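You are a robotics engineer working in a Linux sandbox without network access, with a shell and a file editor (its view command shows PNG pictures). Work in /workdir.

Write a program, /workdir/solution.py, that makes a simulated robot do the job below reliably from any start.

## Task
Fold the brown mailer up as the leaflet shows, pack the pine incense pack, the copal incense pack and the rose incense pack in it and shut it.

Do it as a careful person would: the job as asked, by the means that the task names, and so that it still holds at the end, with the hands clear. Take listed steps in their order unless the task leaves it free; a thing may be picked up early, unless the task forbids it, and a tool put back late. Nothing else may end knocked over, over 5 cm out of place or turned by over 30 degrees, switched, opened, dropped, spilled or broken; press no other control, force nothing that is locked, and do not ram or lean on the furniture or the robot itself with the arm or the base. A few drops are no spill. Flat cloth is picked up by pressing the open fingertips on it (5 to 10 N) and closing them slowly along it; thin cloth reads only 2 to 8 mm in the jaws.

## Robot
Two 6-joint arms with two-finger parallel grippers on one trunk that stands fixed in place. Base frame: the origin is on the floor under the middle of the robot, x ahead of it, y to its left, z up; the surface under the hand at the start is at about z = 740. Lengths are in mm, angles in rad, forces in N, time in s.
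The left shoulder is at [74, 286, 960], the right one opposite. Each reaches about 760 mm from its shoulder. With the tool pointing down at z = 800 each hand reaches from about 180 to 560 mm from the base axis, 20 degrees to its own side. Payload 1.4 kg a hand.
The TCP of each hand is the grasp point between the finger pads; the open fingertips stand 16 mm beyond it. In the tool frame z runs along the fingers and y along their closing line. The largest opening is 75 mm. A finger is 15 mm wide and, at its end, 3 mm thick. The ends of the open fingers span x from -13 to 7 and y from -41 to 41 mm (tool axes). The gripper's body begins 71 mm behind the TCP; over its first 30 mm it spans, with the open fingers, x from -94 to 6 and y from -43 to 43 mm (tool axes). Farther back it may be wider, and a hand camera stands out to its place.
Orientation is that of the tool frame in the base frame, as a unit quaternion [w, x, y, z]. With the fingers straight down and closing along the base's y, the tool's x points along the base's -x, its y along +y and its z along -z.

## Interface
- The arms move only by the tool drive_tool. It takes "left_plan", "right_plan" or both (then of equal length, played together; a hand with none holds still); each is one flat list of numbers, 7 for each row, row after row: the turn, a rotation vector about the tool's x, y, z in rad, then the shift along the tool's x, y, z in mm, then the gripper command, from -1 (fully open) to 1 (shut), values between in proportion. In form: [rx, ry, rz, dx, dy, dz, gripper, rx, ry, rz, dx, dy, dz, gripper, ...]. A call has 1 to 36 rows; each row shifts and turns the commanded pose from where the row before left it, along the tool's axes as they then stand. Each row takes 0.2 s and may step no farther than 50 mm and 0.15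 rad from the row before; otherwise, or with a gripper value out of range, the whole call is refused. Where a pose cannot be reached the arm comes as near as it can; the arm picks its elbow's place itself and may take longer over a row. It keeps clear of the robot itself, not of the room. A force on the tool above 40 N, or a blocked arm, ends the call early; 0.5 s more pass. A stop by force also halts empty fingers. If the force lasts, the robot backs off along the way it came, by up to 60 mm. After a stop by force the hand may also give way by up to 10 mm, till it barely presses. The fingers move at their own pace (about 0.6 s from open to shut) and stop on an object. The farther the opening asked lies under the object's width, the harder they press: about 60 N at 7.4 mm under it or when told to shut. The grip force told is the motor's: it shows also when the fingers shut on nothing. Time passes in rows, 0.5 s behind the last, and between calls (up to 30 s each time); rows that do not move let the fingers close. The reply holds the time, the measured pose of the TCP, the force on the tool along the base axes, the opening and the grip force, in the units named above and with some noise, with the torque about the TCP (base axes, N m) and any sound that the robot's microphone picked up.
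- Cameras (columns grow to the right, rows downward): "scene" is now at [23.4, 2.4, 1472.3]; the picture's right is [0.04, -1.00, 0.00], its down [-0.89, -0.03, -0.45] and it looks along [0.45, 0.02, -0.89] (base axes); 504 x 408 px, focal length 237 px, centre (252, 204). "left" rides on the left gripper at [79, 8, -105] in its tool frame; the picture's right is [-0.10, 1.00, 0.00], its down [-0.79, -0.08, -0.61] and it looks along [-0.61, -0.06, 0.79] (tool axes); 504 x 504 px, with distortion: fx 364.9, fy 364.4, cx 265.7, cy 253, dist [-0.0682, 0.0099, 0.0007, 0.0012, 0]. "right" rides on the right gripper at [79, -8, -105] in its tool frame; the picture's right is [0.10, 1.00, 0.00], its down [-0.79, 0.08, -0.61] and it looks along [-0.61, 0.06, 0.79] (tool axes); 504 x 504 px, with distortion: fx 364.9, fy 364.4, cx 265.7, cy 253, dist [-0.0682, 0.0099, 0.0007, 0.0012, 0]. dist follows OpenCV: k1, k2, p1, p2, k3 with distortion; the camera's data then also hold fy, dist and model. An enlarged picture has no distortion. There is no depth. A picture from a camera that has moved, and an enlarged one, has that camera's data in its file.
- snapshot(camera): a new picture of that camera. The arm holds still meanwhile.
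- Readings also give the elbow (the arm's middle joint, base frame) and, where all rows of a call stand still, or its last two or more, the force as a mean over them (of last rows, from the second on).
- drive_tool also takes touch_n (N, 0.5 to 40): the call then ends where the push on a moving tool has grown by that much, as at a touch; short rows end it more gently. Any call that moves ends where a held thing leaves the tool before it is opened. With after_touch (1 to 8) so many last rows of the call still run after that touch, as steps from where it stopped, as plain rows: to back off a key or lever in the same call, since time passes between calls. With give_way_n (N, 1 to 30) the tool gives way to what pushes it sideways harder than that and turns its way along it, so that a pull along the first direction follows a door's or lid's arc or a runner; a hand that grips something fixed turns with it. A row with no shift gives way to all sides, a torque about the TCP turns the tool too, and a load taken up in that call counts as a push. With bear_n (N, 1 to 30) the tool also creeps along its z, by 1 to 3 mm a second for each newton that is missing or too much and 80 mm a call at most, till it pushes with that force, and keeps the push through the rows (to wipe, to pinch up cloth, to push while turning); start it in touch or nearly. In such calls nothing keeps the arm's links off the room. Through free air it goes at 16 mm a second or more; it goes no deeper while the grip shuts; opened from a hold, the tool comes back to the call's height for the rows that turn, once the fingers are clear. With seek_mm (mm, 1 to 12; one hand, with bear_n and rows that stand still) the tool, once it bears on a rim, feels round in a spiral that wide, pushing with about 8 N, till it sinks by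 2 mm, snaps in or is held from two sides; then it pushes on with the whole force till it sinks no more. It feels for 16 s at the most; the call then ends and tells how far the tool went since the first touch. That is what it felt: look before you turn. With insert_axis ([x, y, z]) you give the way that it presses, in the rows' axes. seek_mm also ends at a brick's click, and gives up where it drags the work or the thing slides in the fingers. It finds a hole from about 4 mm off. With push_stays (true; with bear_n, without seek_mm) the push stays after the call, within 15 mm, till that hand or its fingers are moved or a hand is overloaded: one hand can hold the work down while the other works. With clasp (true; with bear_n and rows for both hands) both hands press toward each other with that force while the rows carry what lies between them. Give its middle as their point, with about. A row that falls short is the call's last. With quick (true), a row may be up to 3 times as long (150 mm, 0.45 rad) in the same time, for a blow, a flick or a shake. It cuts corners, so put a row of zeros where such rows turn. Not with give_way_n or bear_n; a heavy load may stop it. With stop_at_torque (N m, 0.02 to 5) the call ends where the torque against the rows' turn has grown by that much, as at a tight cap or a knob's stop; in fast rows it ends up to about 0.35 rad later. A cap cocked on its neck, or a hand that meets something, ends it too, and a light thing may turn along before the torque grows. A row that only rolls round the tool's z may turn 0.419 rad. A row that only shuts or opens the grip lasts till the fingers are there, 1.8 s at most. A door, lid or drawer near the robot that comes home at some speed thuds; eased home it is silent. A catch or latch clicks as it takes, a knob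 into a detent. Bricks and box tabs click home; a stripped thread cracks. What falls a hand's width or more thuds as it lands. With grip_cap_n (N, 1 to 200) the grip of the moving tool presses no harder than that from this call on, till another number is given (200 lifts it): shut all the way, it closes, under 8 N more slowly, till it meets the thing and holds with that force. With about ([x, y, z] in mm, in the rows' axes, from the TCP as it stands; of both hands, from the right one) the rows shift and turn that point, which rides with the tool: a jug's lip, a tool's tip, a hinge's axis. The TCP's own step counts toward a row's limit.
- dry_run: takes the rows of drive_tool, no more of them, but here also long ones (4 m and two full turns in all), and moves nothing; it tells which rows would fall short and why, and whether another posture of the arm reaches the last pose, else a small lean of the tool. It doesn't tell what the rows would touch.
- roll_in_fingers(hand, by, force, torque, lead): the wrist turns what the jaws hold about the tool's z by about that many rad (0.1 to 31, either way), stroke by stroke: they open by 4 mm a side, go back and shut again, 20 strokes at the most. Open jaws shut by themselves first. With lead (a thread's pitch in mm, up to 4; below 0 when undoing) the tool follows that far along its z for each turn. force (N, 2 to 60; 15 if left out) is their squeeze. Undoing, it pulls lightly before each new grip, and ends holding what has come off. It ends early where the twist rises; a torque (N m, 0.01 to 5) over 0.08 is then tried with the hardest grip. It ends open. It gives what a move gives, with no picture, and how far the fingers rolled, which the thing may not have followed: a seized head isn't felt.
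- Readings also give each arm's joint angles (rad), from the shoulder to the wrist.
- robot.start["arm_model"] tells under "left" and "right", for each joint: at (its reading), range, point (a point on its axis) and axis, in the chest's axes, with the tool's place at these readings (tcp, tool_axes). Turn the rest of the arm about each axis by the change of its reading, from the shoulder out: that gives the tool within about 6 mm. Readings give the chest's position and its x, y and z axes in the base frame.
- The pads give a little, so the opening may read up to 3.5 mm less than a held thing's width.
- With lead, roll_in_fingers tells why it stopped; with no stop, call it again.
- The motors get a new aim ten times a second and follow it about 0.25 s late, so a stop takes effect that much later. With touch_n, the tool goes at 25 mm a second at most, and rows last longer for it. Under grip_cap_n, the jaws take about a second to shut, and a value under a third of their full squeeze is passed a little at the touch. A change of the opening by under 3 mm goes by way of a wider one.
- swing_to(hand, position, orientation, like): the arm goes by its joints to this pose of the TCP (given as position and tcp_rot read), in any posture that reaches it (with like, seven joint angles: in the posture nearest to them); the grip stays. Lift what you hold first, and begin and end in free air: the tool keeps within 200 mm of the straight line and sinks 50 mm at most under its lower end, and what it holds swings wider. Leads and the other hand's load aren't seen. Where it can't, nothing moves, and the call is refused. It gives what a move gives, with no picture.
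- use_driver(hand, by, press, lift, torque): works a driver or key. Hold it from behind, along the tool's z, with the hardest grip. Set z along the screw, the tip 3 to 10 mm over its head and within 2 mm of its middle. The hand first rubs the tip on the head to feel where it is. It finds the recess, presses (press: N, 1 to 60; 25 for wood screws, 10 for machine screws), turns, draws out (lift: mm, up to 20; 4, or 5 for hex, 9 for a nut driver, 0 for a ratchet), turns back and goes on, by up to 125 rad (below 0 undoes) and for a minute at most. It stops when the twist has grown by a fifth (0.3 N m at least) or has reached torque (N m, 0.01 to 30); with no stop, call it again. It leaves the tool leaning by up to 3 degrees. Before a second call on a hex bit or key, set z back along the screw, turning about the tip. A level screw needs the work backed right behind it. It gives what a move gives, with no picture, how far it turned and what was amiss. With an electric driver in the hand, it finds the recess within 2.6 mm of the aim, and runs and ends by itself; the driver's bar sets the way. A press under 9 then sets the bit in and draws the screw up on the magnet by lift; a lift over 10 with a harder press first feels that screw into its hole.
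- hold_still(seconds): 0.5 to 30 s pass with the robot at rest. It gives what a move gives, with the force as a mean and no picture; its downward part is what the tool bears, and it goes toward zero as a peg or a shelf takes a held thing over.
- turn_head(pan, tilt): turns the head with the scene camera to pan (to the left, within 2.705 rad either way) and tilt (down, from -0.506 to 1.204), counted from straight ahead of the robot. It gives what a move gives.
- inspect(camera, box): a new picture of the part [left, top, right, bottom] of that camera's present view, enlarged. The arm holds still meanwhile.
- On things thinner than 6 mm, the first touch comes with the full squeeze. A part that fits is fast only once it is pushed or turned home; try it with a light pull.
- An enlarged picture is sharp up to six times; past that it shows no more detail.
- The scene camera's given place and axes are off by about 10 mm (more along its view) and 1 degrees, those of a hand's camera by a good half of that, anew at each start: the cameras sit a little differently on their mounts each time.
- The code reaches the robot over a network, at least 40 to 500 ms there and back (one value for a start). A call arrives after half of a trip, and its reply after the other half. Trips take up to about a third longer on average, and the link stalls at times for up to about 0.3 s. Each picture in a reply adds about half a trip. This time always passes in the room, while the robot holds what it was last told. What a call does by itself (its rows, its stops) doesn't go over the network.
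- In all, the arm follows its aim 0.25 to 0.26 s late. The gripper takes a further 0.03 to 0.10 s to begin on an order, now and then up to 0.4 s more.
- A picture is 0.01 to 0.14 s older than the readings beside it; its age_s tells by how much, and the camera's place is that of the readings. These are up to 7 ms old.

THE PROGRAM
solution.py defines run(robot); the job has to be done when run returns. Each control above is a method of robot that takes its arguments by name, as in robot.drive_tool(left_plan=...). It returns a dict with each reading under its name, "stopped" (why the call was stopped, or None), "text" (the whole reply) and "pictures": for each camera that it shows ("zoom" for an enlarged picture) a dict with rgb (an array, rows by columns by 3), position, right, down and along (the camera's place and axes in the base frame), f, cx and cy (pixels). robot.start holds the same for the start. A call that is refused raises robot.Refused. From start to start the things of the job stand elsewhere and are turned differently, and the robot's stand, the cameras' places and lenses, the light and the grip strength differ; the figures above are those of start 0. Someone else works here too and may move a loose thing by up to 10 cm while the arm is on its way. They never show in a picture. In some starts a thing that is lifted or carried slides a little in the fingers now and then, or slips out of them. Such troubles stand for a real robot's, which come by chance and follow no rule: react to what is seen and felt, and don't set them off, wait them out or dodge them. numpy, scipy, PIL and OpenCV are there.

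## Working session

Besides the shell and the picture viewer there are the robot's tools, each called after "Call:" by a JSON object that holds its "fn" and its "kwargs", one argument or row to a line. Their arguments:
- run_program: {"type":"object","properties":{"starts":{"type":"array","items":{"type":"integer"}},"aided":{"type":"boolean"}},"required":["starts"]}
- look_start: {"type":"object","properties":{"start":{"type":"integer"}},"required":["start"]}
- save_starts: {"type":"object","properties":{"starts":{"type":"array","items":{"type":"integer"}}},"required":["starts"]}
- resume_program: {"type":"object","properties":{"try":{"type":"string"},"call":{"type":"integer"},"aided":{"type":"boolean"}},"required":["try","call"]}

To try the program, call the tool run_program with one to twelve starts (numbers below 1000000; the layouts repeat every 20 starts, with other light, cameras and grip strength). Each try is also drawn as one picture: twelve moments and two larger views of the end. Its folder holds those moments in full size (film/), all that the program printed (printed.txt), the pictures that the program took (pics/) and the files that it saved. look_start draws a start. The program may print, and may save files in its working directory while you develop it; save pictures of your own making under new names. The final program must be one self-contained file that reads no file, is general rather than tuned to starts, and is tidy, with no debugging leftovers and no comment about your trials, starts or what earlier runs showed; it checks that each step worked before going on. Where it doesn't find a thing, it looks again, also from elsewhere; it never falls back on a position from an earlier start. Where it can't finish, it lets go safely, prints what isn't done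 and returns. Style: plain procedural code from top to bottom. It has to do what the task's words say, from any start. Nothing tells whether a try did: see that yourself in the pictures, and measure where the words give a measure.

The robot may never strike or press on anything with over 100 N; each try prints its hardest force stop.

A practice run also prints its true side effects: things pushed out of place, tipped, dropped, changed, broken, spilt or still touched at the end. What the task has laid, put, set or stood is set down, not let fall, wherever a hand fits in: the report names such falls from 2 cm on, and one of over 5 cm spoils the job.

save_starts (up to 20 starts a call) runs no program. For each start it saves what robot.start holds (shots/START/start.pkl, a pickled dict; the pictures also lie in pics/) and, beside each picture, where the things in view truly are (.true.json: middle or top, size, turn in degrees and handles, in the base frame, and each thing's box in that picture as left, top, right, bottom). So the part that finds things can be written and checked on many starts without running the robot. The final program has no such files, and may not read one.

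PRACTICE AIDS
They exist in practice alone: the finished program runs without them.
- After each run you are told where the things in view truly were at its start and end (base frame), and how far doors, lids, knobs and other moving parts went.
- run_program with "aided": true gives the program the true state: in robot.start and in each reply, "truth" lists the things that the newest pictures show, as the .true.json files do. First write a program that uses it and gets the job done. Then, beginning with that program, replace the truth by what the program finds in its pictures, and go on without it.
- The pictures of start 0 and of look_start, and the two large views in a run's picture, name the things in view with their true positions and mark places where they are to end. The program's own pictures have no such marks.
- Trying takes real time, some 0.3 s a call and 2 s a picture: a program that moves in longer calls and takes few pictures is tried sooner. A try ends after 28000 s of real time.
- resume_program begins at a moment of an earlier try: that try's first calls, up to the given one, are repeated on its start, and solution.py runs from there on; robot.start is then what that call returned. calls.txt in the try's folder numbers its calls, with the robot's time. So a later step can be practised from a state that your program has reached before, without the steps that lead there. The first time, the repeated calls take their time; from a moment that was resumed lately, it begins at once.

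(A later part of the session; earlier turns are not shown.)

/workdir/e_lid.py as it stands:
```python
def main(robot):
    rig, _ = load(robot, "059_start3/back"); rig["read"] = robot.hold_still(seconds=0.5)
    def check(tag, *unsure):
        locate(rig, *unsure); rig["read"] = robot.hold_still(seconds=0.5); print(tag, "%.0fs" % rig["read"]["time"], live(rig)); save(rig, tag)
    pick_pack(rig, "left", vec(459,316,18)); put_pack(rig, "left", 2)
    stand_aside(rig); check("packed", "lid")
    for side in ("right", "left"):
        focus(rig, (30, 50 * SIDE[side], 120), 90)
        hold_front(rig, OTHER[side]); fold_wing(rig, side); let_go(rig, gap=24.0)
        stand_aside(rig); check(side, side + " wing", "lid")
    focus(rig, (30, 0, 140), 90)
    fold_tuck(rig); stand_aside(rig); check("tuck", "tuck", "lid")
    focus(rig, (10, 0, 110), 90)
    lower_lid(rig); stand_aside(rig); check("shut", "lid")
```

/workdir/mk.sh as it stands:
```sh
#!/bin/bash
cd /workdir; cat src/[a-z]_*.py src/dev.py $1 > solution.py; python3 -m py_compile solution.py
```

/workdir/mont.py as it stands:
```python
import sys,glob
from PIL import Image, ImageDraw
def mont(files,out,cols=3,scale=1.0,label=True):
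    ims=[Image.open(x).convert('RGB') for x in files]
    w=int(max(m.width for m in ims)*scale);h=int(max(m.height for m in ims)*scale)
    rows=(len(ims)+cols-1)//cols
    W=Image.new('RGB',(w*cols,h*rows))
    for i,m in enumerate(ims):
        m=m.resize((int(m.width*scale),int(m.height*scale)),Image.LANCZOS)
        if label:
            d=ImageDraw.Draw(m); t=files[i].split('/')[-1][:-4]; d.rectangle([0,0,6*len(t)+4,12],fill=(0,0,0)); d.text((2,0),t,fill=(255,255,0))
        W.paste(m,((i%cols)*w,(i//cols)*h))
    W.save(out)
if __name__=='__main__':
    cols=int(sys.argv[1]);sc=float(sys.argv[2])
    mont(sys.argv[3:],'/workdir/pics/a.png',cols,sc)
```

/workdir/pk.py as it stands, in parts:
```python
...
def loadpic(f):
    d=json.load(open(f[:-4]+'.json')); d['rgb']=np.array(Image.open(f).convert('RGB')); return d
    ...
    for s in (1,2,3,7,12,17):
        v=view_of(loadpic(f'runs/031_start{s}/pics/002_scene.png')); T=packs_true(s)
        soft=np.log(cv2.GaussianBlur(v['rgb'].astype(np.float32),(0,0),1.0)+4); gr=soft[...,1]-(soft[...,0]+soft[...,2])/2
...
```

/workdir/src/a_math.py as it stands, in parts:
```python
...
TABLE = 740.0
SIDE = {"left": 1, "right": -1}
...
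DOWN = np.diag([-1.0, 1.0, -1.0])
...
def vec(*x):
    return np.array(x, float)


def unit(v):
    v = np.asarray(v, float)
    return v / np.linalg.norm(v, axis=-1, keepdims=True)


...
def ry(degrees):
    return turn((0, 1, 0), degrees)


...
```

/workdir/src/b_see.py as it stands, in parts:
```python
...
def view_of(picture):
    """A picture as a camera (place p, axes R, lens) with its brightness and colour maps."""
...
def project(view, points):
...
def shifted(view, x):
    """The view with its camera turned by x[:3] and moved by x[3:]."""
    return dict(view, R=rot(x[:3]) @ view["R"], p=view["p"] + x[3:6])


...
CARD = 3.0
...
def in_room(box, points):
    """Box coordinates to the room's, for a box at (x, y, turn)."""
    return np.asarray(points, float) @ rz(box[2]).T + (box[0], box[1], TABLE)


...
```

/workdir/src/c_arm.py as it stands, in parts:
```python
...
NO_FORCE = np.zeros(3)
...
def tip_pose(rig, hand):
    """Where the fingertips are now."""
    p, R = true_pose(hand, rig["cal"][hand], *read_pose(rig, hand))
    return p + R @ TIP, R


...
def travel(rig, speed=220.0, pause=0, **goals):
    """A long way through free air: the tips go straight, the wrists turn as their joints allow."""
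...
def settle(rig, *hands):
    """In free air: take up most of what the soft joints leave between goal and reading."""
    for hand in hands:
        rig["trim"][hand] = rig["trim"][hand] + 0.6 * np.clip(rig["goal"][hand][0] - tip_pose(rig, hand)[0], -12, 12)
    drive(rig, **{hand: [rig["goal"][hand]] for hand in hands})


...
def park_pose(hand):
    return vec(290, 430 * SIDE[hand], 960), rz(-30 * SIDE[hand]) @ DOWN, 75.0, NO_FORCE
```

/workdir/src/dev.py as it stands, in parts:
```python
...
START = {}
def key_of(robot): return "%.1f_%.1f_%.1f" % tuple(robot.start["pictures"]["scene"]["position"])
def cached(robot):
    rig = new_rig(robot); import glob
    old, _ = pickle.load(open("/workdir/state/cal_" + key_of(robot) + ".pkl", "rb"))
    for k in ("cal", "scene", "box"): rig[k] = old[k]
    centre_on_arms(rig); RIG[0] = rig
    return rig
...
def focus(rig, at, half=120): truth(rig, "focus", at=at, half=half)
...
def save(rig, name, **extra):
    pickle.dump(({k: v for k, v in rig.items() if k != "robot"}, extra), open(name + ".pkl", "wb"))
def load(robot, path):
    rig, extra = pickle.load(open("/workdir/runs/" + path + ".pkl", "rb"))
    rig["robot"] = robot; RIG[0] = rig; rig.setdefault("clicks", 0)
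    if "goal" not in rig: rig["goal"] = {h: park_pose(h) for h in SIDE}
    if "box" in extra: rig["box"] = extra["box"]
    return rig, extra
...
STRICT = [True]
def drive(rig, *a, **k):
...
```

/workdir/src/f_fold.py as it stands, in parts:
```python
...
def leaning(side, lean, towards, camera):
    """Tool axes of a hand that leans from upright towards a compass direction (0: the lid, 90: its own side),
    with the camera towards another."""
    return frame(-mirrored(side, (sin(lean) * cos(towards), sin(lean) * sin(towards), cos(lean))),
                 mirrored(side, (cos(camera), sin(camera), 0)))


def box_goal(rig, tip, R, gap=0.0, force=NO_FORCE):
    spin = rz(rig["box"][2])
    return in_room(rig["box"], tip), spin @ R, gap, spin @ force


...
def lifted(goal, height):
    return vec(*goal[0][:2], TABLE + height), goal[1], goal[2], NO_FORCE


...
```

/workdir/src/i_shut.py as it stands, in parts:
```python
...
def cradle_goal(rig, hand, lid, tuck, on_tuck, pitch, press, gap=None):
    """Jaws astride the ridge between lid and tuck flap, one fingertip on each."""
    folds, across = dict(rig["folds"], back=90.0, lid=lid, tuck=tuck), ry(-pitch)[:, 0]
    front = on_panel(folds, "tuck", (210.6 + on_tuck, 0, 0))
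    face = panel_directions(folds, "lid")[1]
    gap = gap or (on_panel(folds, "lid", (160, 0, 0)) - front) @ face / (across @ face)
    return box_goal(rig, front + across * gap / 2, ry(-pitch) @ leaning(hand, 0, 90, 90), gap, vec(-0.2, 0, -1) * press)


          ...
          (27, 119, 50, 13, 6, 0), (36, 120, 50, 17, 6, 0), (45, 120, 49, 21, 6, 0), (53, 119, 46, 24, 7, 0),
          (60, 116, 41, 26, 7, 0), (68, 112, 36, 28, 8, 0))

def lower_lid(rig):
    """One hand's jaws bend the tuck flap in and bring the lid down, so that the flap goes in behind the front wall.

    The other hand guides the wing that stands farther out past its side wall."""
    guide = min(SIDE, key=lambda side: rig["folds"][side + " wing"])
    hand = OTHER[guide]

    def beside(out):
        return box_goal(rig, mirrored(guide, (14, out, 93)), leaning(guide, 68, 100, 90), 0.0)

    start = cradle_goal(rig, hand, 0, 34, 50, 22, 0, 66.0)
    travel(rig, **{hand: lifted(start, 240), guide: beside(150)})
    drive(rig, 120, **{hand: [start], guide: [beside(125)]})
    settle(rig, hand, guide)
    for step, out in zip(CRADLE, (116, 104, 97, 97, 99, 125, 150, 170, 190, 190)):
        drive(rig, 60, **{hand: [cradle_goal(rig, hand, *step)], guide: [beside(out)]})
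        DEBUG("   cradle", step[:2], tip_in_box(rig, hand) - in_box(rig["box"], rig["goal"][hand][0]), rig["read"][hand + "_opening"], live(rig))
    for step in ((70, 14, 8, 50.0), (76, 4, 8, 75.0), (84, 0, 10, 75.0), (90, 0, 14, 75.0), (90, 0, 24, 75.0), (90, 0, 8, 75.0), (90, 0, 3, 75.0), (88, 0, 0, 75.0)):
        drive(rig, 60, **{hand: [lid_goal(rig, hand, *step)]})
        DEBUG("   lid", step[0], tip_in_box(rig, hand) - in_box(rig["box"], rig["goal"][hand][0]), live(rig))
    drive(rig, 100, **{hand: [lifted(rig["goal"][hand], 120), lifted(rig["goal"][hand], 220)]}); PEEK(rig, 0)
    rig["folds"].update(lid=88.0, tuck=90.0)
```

View /workdir/runs/066_start3/film.png

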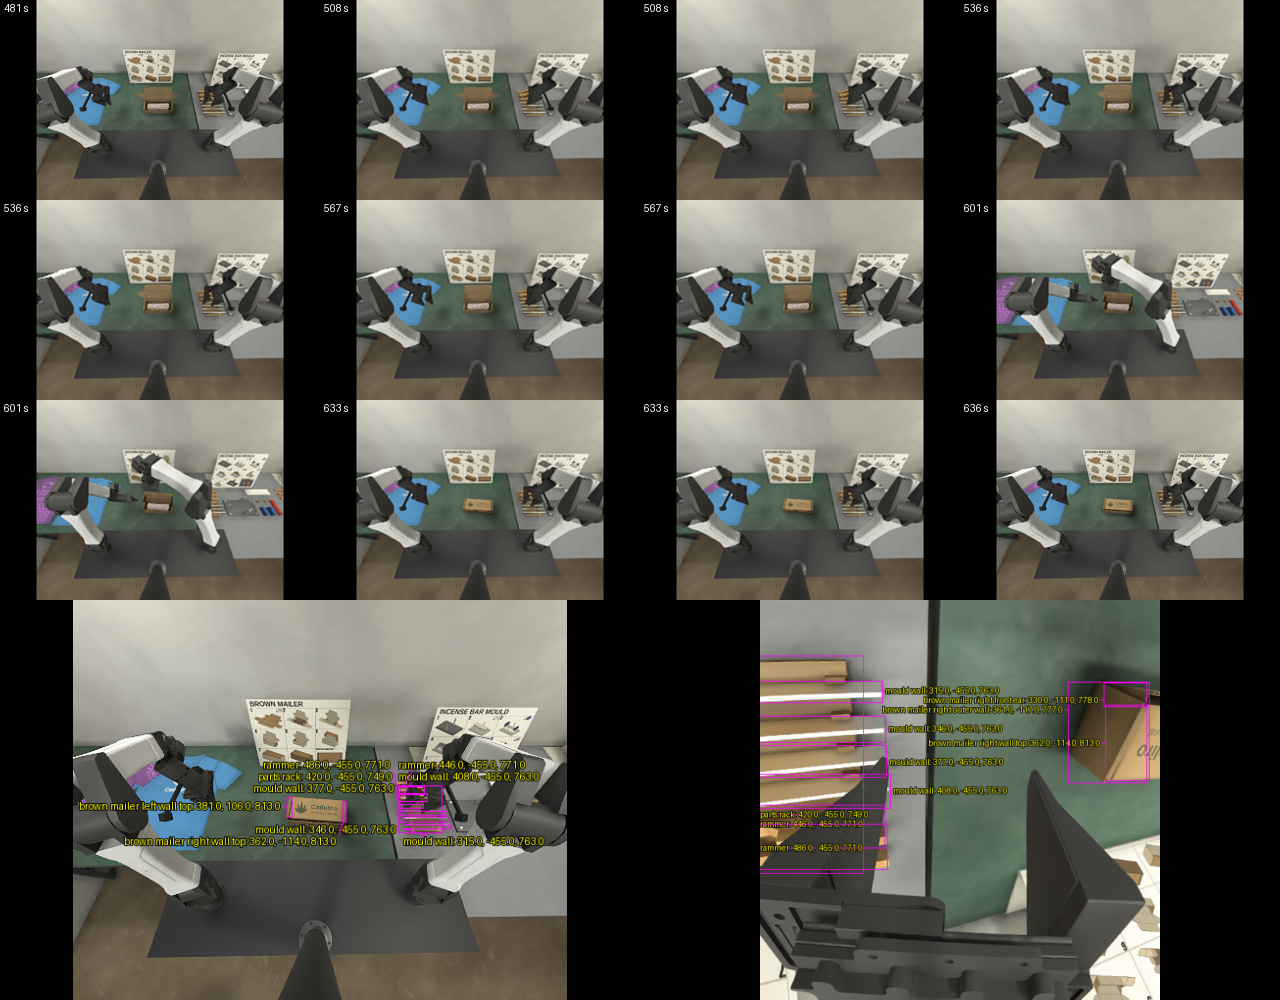

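```bash
cd /workdir && python3 - <<'E'
s=open('src/i_shut.py').read()
s=s.replace("vec(-0.2, 0, -1) * press","vec(-0.1, 0, -1) * press")
s=s.replace("(60, 116, 41, 26, 7, 0), (68, 112, 36, 28, 8, 0))","(60, 116, 39, 25, 7, 0))")
s=s.replace("(116, 104, 97, 97, 99, 125, 150, 170, 190, 190)","(116, 104, 97, 97, 99, 125, 150, 170, 190)")
s=s.replace("((70, 14, 8, 50.0), (76, 4, 8, 75.0), (84, 0, 10, 75.0), (90, 0, 14, 75.0), (90, 0, 24, 75.0), (90, 0, 8, 75.0), (90, 0, 3, 75.0), (88, 0, 0, 75.0))","((63, 6, 6, 46.0), (70, -4, 6, 75.0), (84, -6, 9, 75.0), (90, -6, 16, 75.0))")
open('src/i_shut.py','w').write(s)
E
python3 tab.py; cat tab.py; cat fake.py
```

```text
 0  brown [307, -18, 741] -89 pine  [286, 317, 748] -98 copal [499, -243, 748] -89 rose  [408, -350, 748] 74 [266, 61, 997] [360, -271, 951] 237.4
 1  brown [293, 69, 741] -98 pine  [364, 391, 748] -75 copal [475, -159, 748] -84 rose  [424, -254, 748] 80 [307, 133, 951] [323, -83, 951] 261.8
 2  brown [278, -76, 741] -118 pine  [237, 232, 748] -112 copal [495, -312, 748] 92 rose  [464, -369, 748] -91 [270, 46, 993] [345, -295, 951] 208.5
 3  brown [362, -10, 741] -93 pine  [450, 313, 748] -72 copal [530, -226, 748] -79 rose  [392, -311, 748] -89 [346, 493, 949] [375, -245, 951] 194.7
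 4  brown [353, -4, 741] -89 pine  [460, 311, 748] -107 copal [556, -210, 748] -102 rose  [509, -299, 748] 102 [255, 94, 1019] [309, -546, 951] 218.0
 5  brown [337, 71, 741] -64 pine  [410, 349, 748] -62 copal [548, -174, 748] -74 rose  [443, -265, 748] -85 [339, 200, 951] [314, -108, 951] 232.9
 6  brown [357, 61, 741] -95 pine  [392, 395, 748] -60 copal [500, -152, 748] -90 rose  [519, -214, 748] -89 [343, 198, 951] [346, -501, 951] 243.5
 7  brown [365, 4, 741] -93 pine  [396, 336, 748] -79 copal [611, -210, 748] -64 rose  [531, -310, 748] 91 [253, 99, 1014] [251, -476, 1012] 210.4
 8  brown [307, 23, 741] -80 pine  [469, 274, 748] -106 copal [509, -173, 748] -78 rose  [535, -290, 748] 65 [301, 146, 1006] [306, -131, 951] 243.0
 9  brown [303, -95, 741] -90 pine  [250, 259, 748] -83 copal [486, -298, 748] -96 rose  [450, -368, 748] -91 [271, 32, 951] [316, -236, 951] 253.9
10  brown [315, -61, 741] -88 pine  [275, 279, 748] -88 copal [514, -308, 748] -92 rose  [418, -365, 748] -91 [269, 48, 981] [320, -276, 1015] 195.7
11  brown [309, 12, 741] -75 pine  [444, 289, 748] -70 copal [556, -207, 748] -87 rose  [500, -268, 748] -91 [248, 112, 1022] [252, -475, 975] 193.0
12  brown [238, -99, 741] -86 pine  [351, 266, 748] -86 copal [463, -284, 748] -71 rose  [450, -368, 748] -91 [272, 25, 952] [316, -317, 1021] 230.0
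13  brown [332, -113, 741] -110 pine  [321, 211, 748] -79 copal [483, -364, 748] -94 rose  [507, -431, 748] 93 [271, -6, 978] [378, -320, 951] 254.2
14  brown [305, 37, 741] -86 pine  [347, 356, 748] -111 copal [481, -186, 748] -91 rose  [399, -271, 748] -93 [299, 143, 998] [309, -121, 951] 204.7
15  brown [265, -24, 741] -95 pine  [282, 323, 748] -89 copal [509, -244, 748] -74 rose  [450, -318, 748] -91 [261, 75, 1017] [324, -223, 951] 227.5
16  brown [318, -62, 741] -79 pine  [409, 241, 748] -53 copal [547, -207, 748] -81 rose  [613, -298, 748] 102 [267, 52, 951] [230, -495, 1002] 205.0
17  brown [315, -191, 741] -76 pine  [414, 185, 748] -110 copal [526, -356, 748] -90 rose  [563, -463, 748] 71 [272, 9, 952] [289, -358, 1023] 226.9
18  brown [314, 29, 741] -79 pine  [361, 328, 748] -89 copal [570, -182, 748] -103 rose  [576, -272, 748] 101 [256, 89, 1001] [260, -467, 1002] 236.3
19  brown [312, -91, 741] -89 pine  [390, 238, 748] -112 copal [543, -291, 748] -92 rose  [519, -360, 748] -81 [273, 22, 952] [293, -263, 1006] 219.6
import json,glob,pickle
for s in range(20):
    T={}
    for c in ['scene','left','right']:
        for t in json.load(open(f'shots/{s}/pics/000_{c}.true.json'))['things']: T[t['name']]=t
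    d=pickle.load(open(f'shots/{s}/start.pkl','rb'))
    o=f"{s:2d} "
    for n in ['brown mailer','pine incense pack','copal incense pack','rose incense pack']:
        t=T.get(n)
        o+= f" {n[:5]} {[int(x) for x in t['centre']]} {t['yaw']:.0f}" if t else ' -'
    print(o, [int(x) for x in d['left_position']],[int(x) for x in d['right_position']], d['pictures']['scene']['f'])
"""Offline run of solution.py against a perfect robot: reports reach, arm-arm, room and panel clearance."""
import sys, numpy as np, runpy, clr, cv2
from scipy.spatial.transform import Rotation
G = runpy.run_path('solution.py'); g = G['run'].__globals__
def capsules(hand, gap):
    s = clr.SIDE[hand]; h = gap / 2; L = []
    for k in (-1, 1):
        L += [('fs', 6, (2, k*(h+2), 14), (-2, k*(h+10), -55), 4), ('fb', 6, (-3, k*(h+2), 14), (-70, k*(h+10), -62), 4), ('rail', 6, (-44+k*34, -28, -86), (-44+k*34, 28, -86), 12)]
    L += [('motor', 6, (-44, 0, -105), (-44, 0, -150), 28), ('stalk', 6, (-10, 0, -135), (80, 8*s, -115), 5), ('cam', 6, (80, 8*s, -115), (80, 8*s, -115), 20),
          ('j5', 3, (-40, 0, 583), (-110, 0, 583), 41), ('l4', 3, (-80, 0, 583), (-40, 0, 509), 30), ('j4', 2, (-40, -12, 509), (-40, 12, 509), 42), ('fore', 2, (-40, 0, 509), (-40, 0, 310), 35),
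          ('upper', 1, (20, 0, 0), (20, 0, 264), 35)]
    return L
def cloud(hand, p, R, gap):
    P, r, N = [], [], []
    for d in np.arange(10, 88, 7.):
        th = np.interp(d, [0, 30, 65, 87], [2.5, 6.5, 25, 29])
        for x in np.linspace(6, -(6 + .84 * d), int(3 + d / 8)):
            for y in (gap / 2, gap / 2 + th):
                for k in (-1, 1): P.append((x, k * y, 16 - d)); r.append(0); N.append('finger%d' % d)
    for x in np.linspace(-90, 2, 9):
        for y in np.linspace(-39, 39, 8):
            for z in (-75, -97): P.append((x, y, z)); r.append(4); N.append('rail')
    P = list(np.array(P) @ R.T + p); C = [c for c in capsules(hand, gap) if c[0] not in ('fs', 'fb', 'rail', 'upper')]
    A, B, rr = clr.world(hand, p, R, C)
    for a, b, q, c in zip(A, B, rr, C):
        for t in np.linspace(0, 1, 6): P.append(a + (b - a) * t); r.append(q); N.append(c[0])
    return np.array(P), np.array(r), N
SIGNED = []
def panel_dist(P, folds, name):
    R, t = g['placing'](folds, name); L = (P - t) @ R; O = np.array(g['PANELS'][name][3], float); a = O; b = np.roll(O, -1, 0); d = b - a
    rel = L[:, None, :2] - a; s = np.clip((rel * d).sum(-1) / (d * d).sum(-1), 0, 1); e = np.linalg.norm(rel - s[..., None] * d, axis=-1).min(1)
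    cross = ((a[:, 1] > L[:, None, 1]) != (b[:, 1] > L[:, None, 1])) & (L[:, None, 0] < a[:, 0] + (L[:, None, 1] - a[:, 1]) * d[:, 0] / (d[:, 1] + 1e-12))
    e[cross.sum(1) % 2 == 1] = 0
    d = np.hypot(e, L[:, 2] - 1.5) - 1.5
    return np.where((e == 0) & (L[:, 2] < 1.5), L[:, 2] - 3, d) if name in SIGNED else d
def check(pose, gap, box=None, folds=None):
    W = {h: clr.world(h, *pose[h], capsules(h, gap[h])) for h in pose}; o = {}
    if len(W) == 2:
        a, b = W['left'], W['right']; d = clr.segdist(a[0], a[1], b[0], b[1]) - a[2][:, None] - b[2][None]
        i, j = np.unravel_index(d.argmin(), d.shape); N = [c[0] for c in capsules('left', 0)]
        o['arms'] = (d.min(), N[i] + '-' + N[j])
    for h in pose:
        q = clr.joints_for(h, *pose[h]); m = np.minimum(q - clr.JOINT_LOW, clr.JOINT_HIGH - q); m[2] = min(m[2], q[2] - 0.3)
        o[h[0] + 'reach'] = (np.degrees(m.min()), 'J%d' % (m.argmin() + 1))
        P, r, N = cloud(h, *pose[h], gap[h])
        d = np.maximum(P[:, 0] - 160, P[:, 2] - 850) - r; o[h[0] + 'plate'] = (d.min(), N[d.argmin()])
        d = np.maximum(P[:, 1] + 400, P[:, 2] - 782) - r; o[h[0] + 'rack'] = (d.min(), N[d.argmin()])
        body = np.array([n[:6] != 'finger' or int(n[6:]) > 40 for n in N])
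        d = np.where(body, P[:, 2] - 740 - r, 99); o[h[0] + 'table'] = (d.min(), N[d.argmin()])
        if folds is not None:
            Pb = g['in_box'](box, P); best = (99, '')
            for name in g['PANELS']:
                if name == 'floor': continue
                d = np.where(body, panel_dist(Pb, folds, name) - r, 99)
                if d.min() < best[0]: best = (d.min(), N[d.argmin()] + '/' + name)
            o[h[0] + 'panel'] = best
    return o
LIM = dict(rrack=12, arms=8, lreach=6, rreach=6, lplate=10, rplate=10, ltable=18, rtable=18, lpanel=4, rpanel=4)
class Fake:
    class Refused(Exception): pass
    def __init__(s):
        s.pose = {h: (g['park_pose'](h)[0] + (0, 0, 16), g['park_pose'](h)[1]) for h in clr.SIDE}; s.gap = {h: 75. for h in clr.SIDE}; s.t = 0; s.n = 0; s.rig = None; s.pinch = None
        s.start = s.reply(); s.known = []
    def reply(s):
        r = {'stopped': None, 'text': 'time', 'time': s.t}
        for h, (p, R) in s.pose.items():
            x, y, z, w = Rotation.from_matrix(R).as_quat()
            r.update({h + '_position': p, h + '_tcp_rot': [w, x, y, z], h + '_force': [0, 0, 0], h + '_ft_torque': [0, 0, 0], h + '_opening': s.gap[h], h + '_grasp_force': 0})
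        return r
    def report(s, checks):
        s.n += 1; bad = []
        for k, lim in LIM.items():
            v = min([(*c[k], i) for i, c in enumerate(checks) if k in c], default=(99,))
            if v[0] < lim: bad.append('%s %.0f %s @%d/%d' % (k, *v, len(checks)))
        if bad:
            f = sys._getframe(); L = []
            while f:
                if f.f_code.co_filename == 'solution.py' and f.f_code.co_name not in ('drive', 'settle', 'drive_held'): L.append('%s:%d' % (f.f_code.co_name, f.f_lineno))
                f = f.f_back
            print('  ??', ' '.join(L[:3]), '|', '; '.join(bad))
    def folds_at(s, plans):
        best = (6, s.rig['folds'])
        for h in plans:
            tip = s.pose[h][0] + s.pose[h][1] @ (0, 0, 16)
            for p, f in s.known:
                if np.linalg.norm(p - tip) < best[0]: best = (np.linalg.norm(p - tip), f)
        return best[1] if best[0] < 6 or not s.known else None
    def drive_tool(s, left_plan=None, right_plan=None, **k):
        plans = {h: np.reshape(p, (-1, 7)) for h, p in (('left', left_plan), ('right', right_plan)) if p is not None}; C = []
        if 'grip_cap_n' in k: s.pinch = next(iter(plans)) if k['grip_cap_n'] < 19 else None
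        for i in range(len(next(iter(plans.values())))):
            for h, rows in plans.items():
                p, R = s.pose[h]; r = rows[i]; s.pose[h] = (p + R @ r[3:6], R @ clr.rot(r[:3])); s.gap[h] = (1 - r[6]) * 37.5
                if s.pinch and s.gap[h] < 1 and h == s.pinch: s.gap[h] = 66.
                if np.linalg.norm(r[:3]) > .15 or np.linalg.norm(r[3:6]) > 50: print('  ?? row too long', r)
            C.append(check(s.pose, s.gap, s.rig['box'], None if 66. in s.gap.values() else s.folds_at(plans))); s.t += .2
        for h in plans:
            goal = s.rig['goal'][h]
            if goal[3].any():
                o = check({h: s.command(dict(s.rig, cal={h: np.zeros(22)}), h, goal)}, s.gap)
                C[-1].update({k: (v[0], v[1] + '*') for k, v in o.items() if k[1:] in ('plate', 'reach') and v[0] < C[-1][k][0]})
        s.report(C); s.t += .7; return s.reply()
    def snapshot(s, camera): return {}
    def hold_still(s, seconds): s.t += seconds; return s.reply()
def setup(box):
    R = Fake()
    def cached(robot):
        rig = {"robot": R, "read": R.start, "cal": {h: np.zeros(22) for h in clr.SIDE}, "goal": {}, "aim": {}, "trim": {}, "folds": dict(g['FLAT']), "clicks": 0, "box": np.array(box, float)}
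        for h in clr.SIDE: g['restart_from_here'](rig, h, 75.)
        R.rig = rig; return rig
    def loaded(robot, path):
        import pickle; rig = cached(robot); old = pickle.load(open('/workdir/runs/' + path + '.pkl', 'rb'))[0]
        for k in ('folds', 'box', 'hold', 'goal'):
            if k in old: rig[k] = old[k]
        for h in clr.SIDE:
            t, Rr = rig['goal'][h][:2]; R.pose[h] = rig['aim'][h] = (t - Rr @ (0, 0, 16), Rr); R.gap[h] = rig['goal'][h][2]
        rig['read'] = R.reply(); return rig
    def resumed(robot, start, box, **folds):
        rig = cached(robot); rig['box'] = np.array(box, float); rig['folds'].update({k.replace('_', ' '): v for k, v in folds.items()}); return rig
    g.update(resumed=resumed)
    none = lambda *a, **k: None; g.update(look_down=none, look=none, pack_map=none, fit_pack=lambda v, l, p, *a: (p, 1.0))
    g.update(which=lambda r: int(sys.argv[4]) if len(sys.argv) > 4 else 3, cached=cached, truth=lambda *a, **k: {}, state=none, save=none, sync=none, locate=none, PEEK=none, focus=none, live=none, learn=none, load=lambda r, p: (loaded(r, p), {}), DEBUG=none)
    g['within_reach'] = lambda hand, p, R: (p, R)
    R.command = g['command_for']; g['command_for'] = lambda rig, hand, goal: (goal[0] - goal[1] @ (0, 0, 16), goal[1])
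    return R
def watch(R):
    pg, rg, dh, dr = g['push_goal'], g['roll_goal'], g['drive_held'], g['drive']; seen = []
    def push_goal(rig, folds, *a, **k):
        r = pg(rig, folds, *a, **k); seen.append((r[0], {n: max(v, rig['folds'][n]) for n, v in folds.items()})); return r
    def roll_goal(*a, **k):
        r = rg(*a, **k); seen.append((r[0][0], r[1])); return r
    def drive_held(rig, speed, hand, path, **k):
        R.known = [x for x in seen if any(x[0] is p[0] for p in path)]; r = dh(rig, speed, hand, path, **k); R.known = []; return r
    g.update(push_goal=push_goal, roll_goal=roll_goal, drive_held=drive_held)
if __name__ == '__main__':
    R = setup([float(a) for a in sys.argv[1:4]] or (365, 0, 0)); watch(R)
    G['main'](R); print('fake ok, %.0f s, %d calls' % (R.t, R.n))
```

```bash
cd /workdir && ls runs/031_start*/pics/002_scene.png | head -20; python3 mont.py 4 0.8 runs/031_start{1,2,3,4,5,6,7,9,12,13,14,17}/pics/002_scene.png
```

```text
runs/031_start1/pics/002_scene.png
runs/031_start12/pics/002_scene.png
runs/031_start13/pics/002_scene.png
runs/031_start14/pics/002_scene.png
runs/031_start17/pics/002_scene.png
runs/031_start2/pics/002_scene.png
runs/031_start3/pics/002_scene.png
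runs/031_start4/pics/002_scene.png
runs/031_start5/pics/002_scene.png
runs/031_start6/pics/002_scene.png
runs/031_start7/pics/002_scene.png
runs/031_start9/pics/002_scene.png
```

View /workdir/pics/a.png

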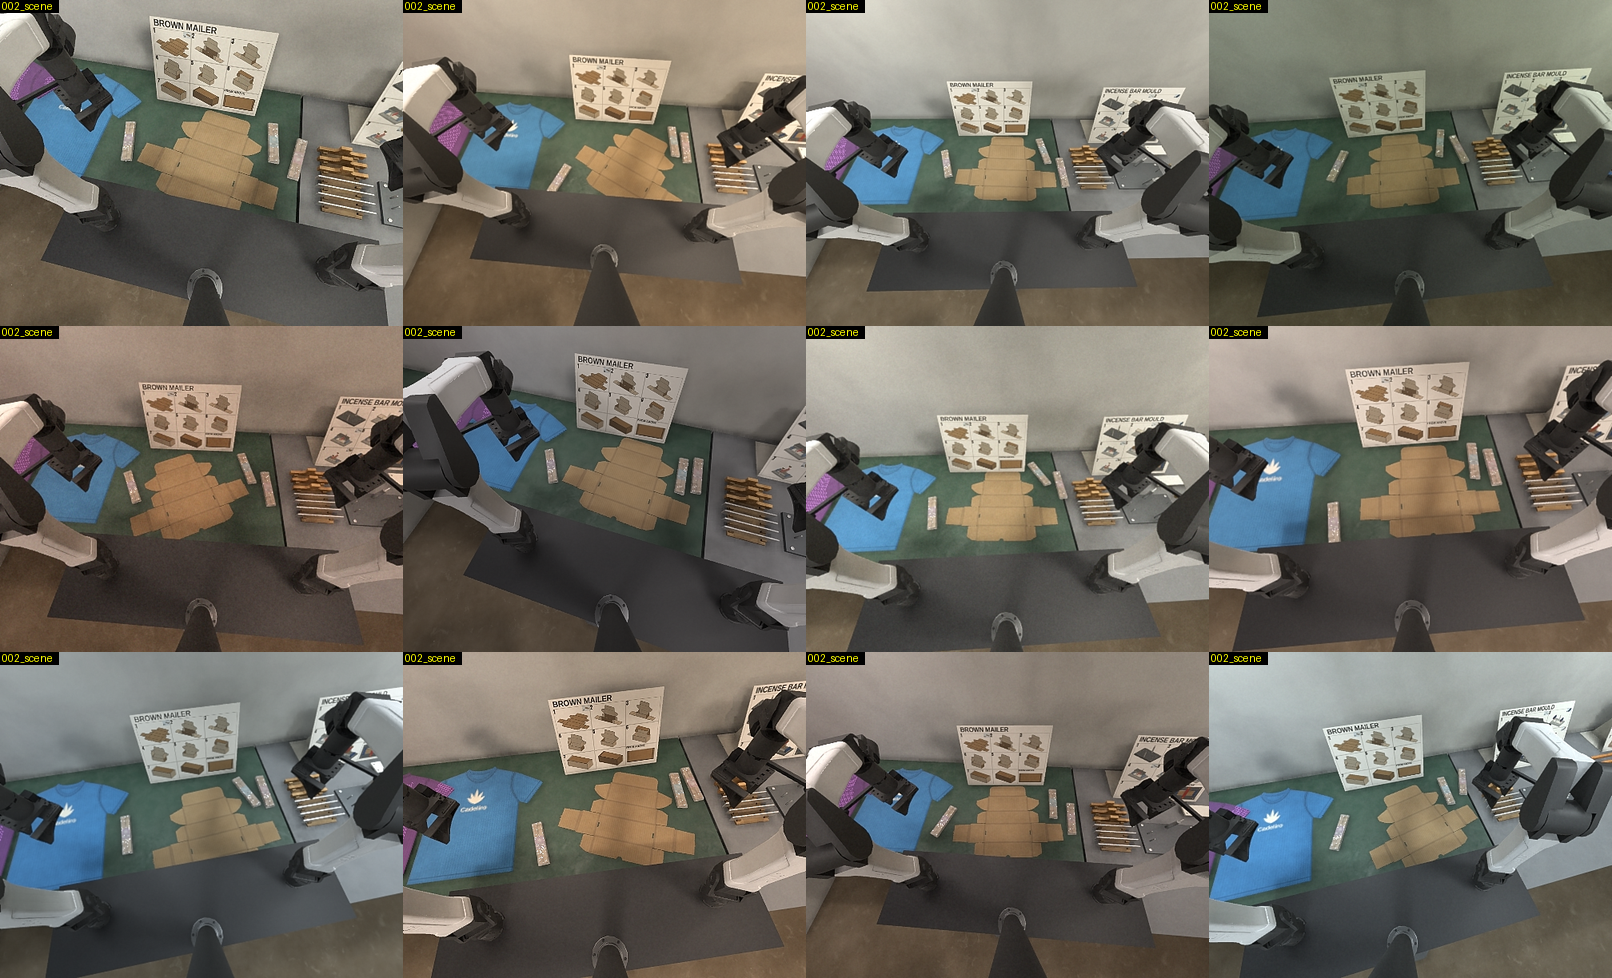

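```bash
cd /workdir && python3 - <<'E'
import json
for s in range(20):
    T={}
    for c in ['scene','left','right']:
        for t in json.load(open(f'shots/{s}/pics/000_{c}.true.json'))['things']: T.setdefault(t['name'],t)
    print(s, [(n[:12],[int(x) for x in t['centre']], round(t.get('yaw',0))) for n,t in T.items() if not n.startswith('brown') and 'pack' not in n and 'mould wall' not in n][:5])
E
ls; sed -n 1,60p pk2.py
```

```text
0 []
1 []
2 []
3 [('blue t-shirt', [489, 640, 742], 0)]
4 [('rammer', [446, -455, 771], -90), ('parts rack', [420, -455, 749], -90)]
5 []
6 [('rammer', [446, -405, 771], -90), ('parts rack', [420, -405, 749], -90)]
7 [('rammer', [446, -455, 771], -90), ('parts rack', [420, -455, 749], -90)]
8 []
9 []
10 []
11 [('parts rack', [420, -455, 749], -90), ('rammer', [446, -455, 771], -90)]
12 []
13 []
14 []
15 []
16 []
17 []
18 []
19 []
__pycache__
cal0.py
clr.py
clrfit.py
e.py
e_lid.py
fake.py
geo.py
hs.py
k0.py
kin.py
lg.py
lt.py
mk.sh
mont.py
ov.py
pics
pk.py
pk2.py
ps.py
rect.py
runs
shots
solution.py
src
start0
state
t.py
t5.py
tab.py
vis0.py
vt.py
from pk import *
exec(open('src/g_packsee.py').read())
np.set_printoptions(precision=1,suppress=True,linewidth=200)
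def test(f,s):
    v=view_of(loadpic(f)); T=packs_true(s); t0=time.time(); P=packs_in(v,0.25); o=''
    for p,m in P:
        n,t=min(((n,t) for n,t in T.items() if 'pack' in n),key=lambda a:np.hypot(*(p[:2]-a[1]['centre'][:2])))
        d=p-(*t['centre'][:2],t['yaw']+90); d[2]=(d[2]+90)%180-90
        o+=' %s %.2f'%(n[:4],m) if abs(d[:2]).max()<55 else ' ?? %.2f'%m
    print(f[5:],'%.1fs'%(time.time()-t0),o)
if __name__=='__main__':
  for s in (1,2,3,4,5,6,7,9,12,13,14,17):
    for n in ('002_scene','003_zoom'): test(f'runs/031_start{s}/pics/{n}.png',s)
  for n in (274,276,277): test(f'runs/057_start3/pics/{n}_zoom.png',3)
```

```bash
cd /workdir && sed -n 1,30p pk.py && cat > plan.py <<'E'
from pk import *
import pickle,glob
from PIL import Image
ims=[]
for s in (1,2,3,4,5,6,7,9,12,13,14,17):
    v=view_of(loadpic(f'runs/031_start{s}/pics/002_scene.png'))
    st=pickle.load(open(f'shots/{s}/start.pkl','rb')); key="%.1f_%.1f_%.1f" % tuple(st["pictures"]["scene"]["position"])
    old,_=pickle.load(open('state/cal_'+key+'.pkl','rb')); v=shifted(v,old['scene'])
    sh=(old['cal']['left'][13:15]+old['cal']['right'][13:15])/2; v['p']=v['p']-(*sh,0); box=old['box']-(*sh,0)
    xs,ys=np.arange(760,120,-2.),np.arange(520,-620,-2.)
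    g=np.stack(np.broadcast_arrays(xs[:,None],ys[None],TABLE),-1); px=project(v,g).astype(np.float32)
    im=cv2.remap(v['rgb'],px[...,0],px[...,1],cv2.INTER_LINEAR)
    for x in (200,400,600): im[int((760-x)/2),::4]=(255,0,0)
    for y in (-400,-200,0,200,400): im[::4,int((520-y)/2)]=(255,0,0)
    cv2.putText(im,'%d: %.0f %.0f %.0f'%(s,*box),(5,15),0,.5,(255,255,0),1); ims.append(im)
Image.fromarray(np.vstack([np.hstack(ims[i:i+3]) for i in range(0,12,3)])).save('pics/a.png')
E
python3 plan.py
```

```text
import json,glob,numpy as np,sys,time
from PIL import Image
exec(open('src/a_math.py').read()); exec(open('src/b_see.py').read())
def loadpic(f):
    d=json.load(open(f[:-4]+'.json')); d['rgb']=np.array(Image.open(f).convert('RGB')); return d
def packs_true(s):
    T={}
    for c in ['scene','left','right']:
        for t in json.load(open(f'shots/{s}/pics/000_{c}.true.json'))['things']: T[t['name']]=t
    return T
if __name__=='__main__':
    names=set()
    for s in range(20): names|=set(n for n in packs_true(s) if 'mailer' not in n)
    print(names)
    print(json.load(open('runs/031_start17/pics/003_zoom.json')))
    for s in (1,2,3,7,12,17):
        v=view_of(loadpic(f'runs/031_start{s}/pics/002_scene.png')); T=packs_true(s)
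        soft=np.log(cv2.GaussianBlur(v['rgb'].astype(np.float32),(0,0),1.0)+4); gr=soft[...,1]-(soft[...,0]+soft[...,2])/2
        g=np.median(soft[gr>np.percentile(gr,96)],0)
        def at(p): 
            c=np.array([sample(soft[...,k],project(v,np.array([p],float)))[0] for k in range(3)])-g; return np.round([c[1],c[0]-c[1],c[0]-c[2]],2)
        o=[]
        for n in ('pine','copal','rose'):
            t=T[n+' incense pack']; a=rz(t['yaw']+90)[:,0]; o+=[at(t['centre']+a*50),at(t['centre'])]
        print(s,np.exp(g).round(),*o,'card',at(T['brown mailer']['centre']))
```

View /workdir/pics/a.png

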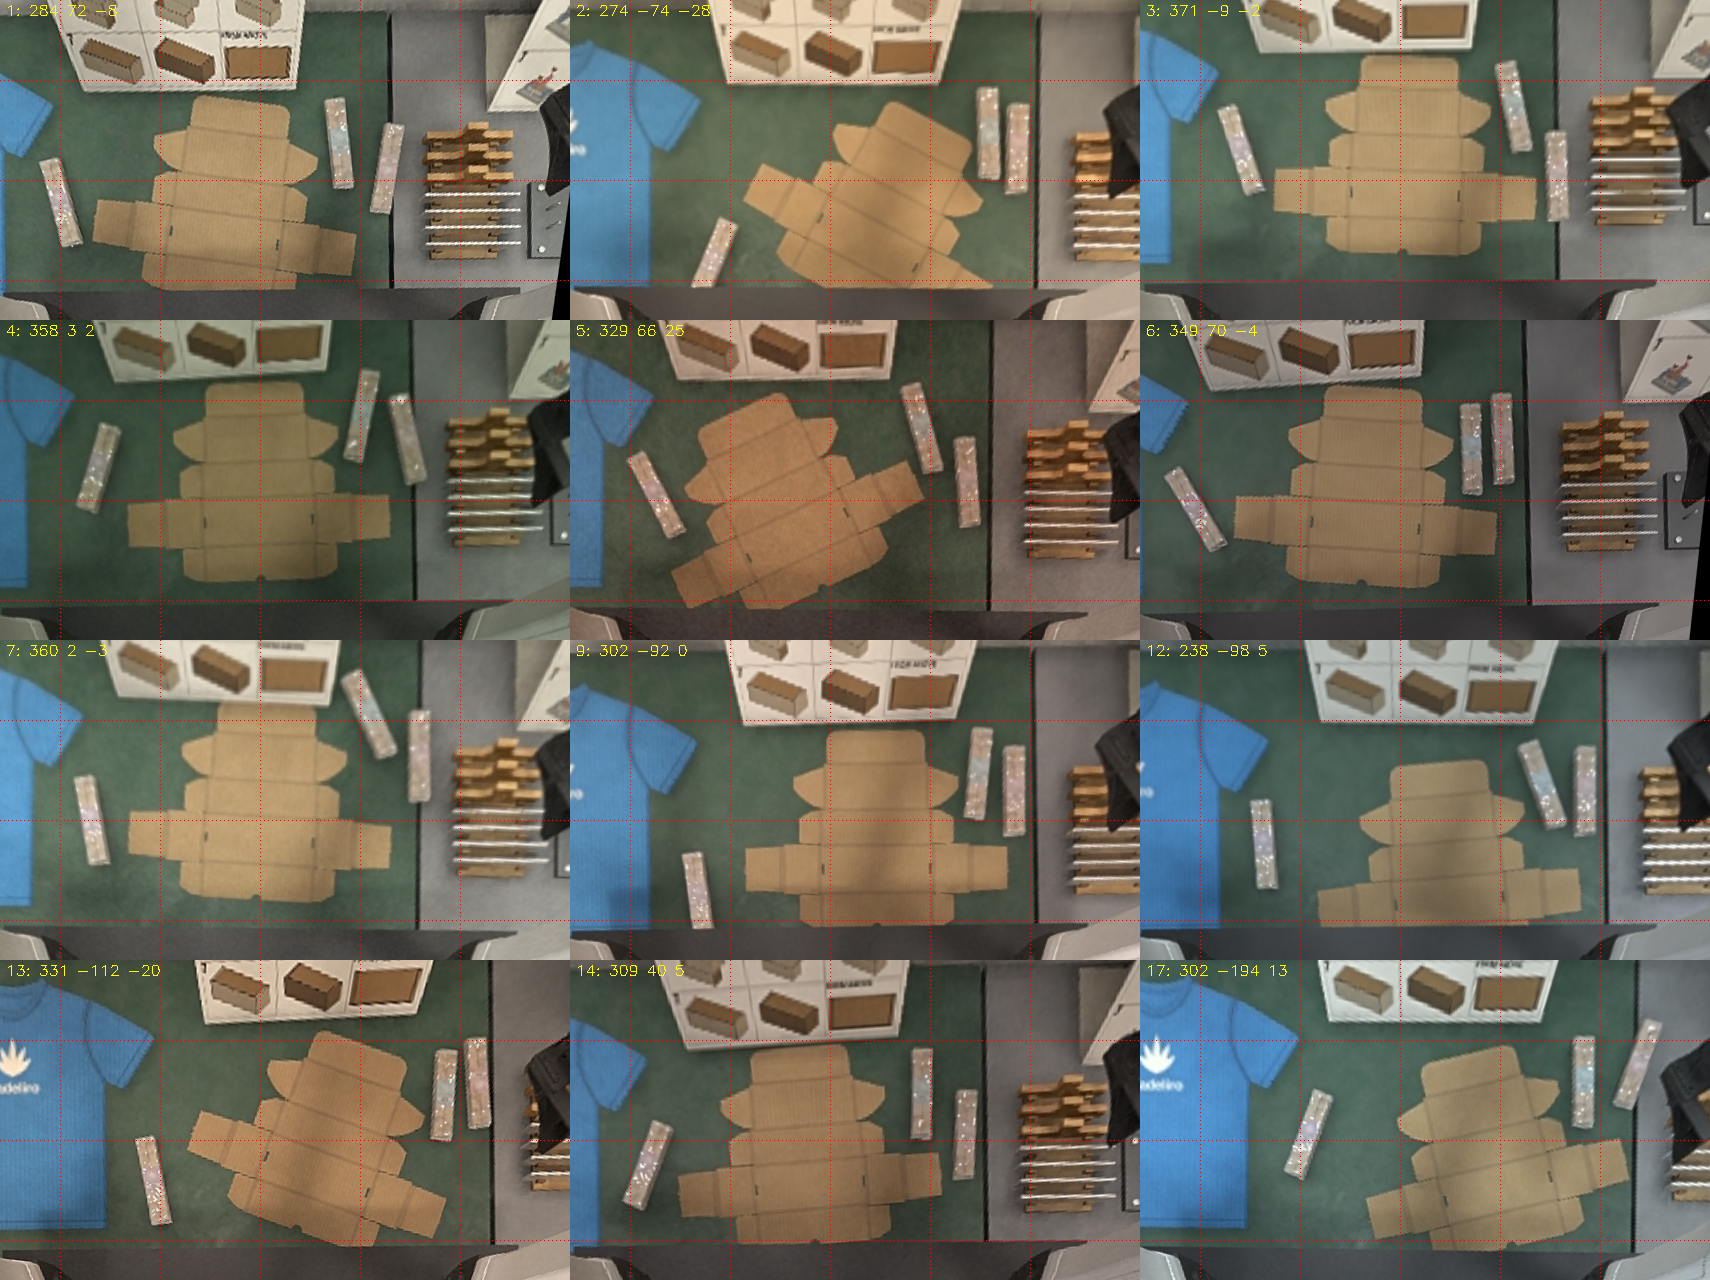

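```bash
cd /workdir && cp e.py e_lid.py && cat > e.py <<'E'
def main(robot):
    rig = cached(robot); STRICT[0] = False
    travel(rig, **{h: park_pose(h) for h in SIDE})
    def pose():
        m = {t["name"]: t for t in rig["read"].get("truth", [])}.get("brown mailer")
        return vec(*m["centre"][:2], m["yaw"] + 90) if m else vec(0, 0, 0)
    focus(rig, (0, 0, 0), 120)
    sign = -np.sign(rig["box"][2]); hand = "right"
    for name, R, press, gap, ff in (("v8", DOWN, 8, 66.0, 0.45), ("v8 lean", ry(-12) @ DOWN, 8, 66.0, 0.45), ("u8", leaning(hand, 12, 90, 90), 8, 66.0, 0.45), ("v16", ry(-12) @ DOWN, 16, 66.0, 0.45)):
        def tips(box, press=0, way=NO_FORCE):
            g = box_goal({"box": box}, (70, 0, CARD + 2), R, gap, vec(0, 0, -press)); return (*g[:3], g[3] + ff * press * way)
        def place():
            tip, Rr = tip_pose(rig, hand); return vec(*tip[:2], np.degrees(np.arctan2(Rr[1, 0], Rr[0, 0])))
        start = rig["box"].copy()
        travel(rig, **{hand: lifted(tips(start), 60)}); drive(rig, 160, **{hand: [lifted(tips(start), 16)]}); settle(rig, hand)
        drive(rig, 70, **{hand: [tips(start), tips(start, press)]})
        p0, h0, t0 = pose(), place(), tip_pose(rig, hand)[0]; aim = start
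        for step in (vec(30, 0, 0), vec(0, 0, 14 * sign), vec(0, 0, -14 * sign), vec(-30, 0, 0)):
            new = aim + step; way = unit(tips(new)[0] - tips(aim)[0])
            drive(rig, 60, **{hand: [tips(aim, press, way), tips(new, press, way)]}); aim = new
            d = pose() - p0; spot = in_room(start + d, (70, 0, 0)) - in_room(start, (70, 0, 0))
            print(name, step, "hand", place() - h0, "card", np.r_[spot[:2], d[2]])
        drive(rig, 140, **{hand: [tips(aim, press), tips(aim), lifted(tips(aim), 60)]})
        rig["box"] = start + pose() - p0
E
./mk.sh e.py
```

```text
(no output)
```

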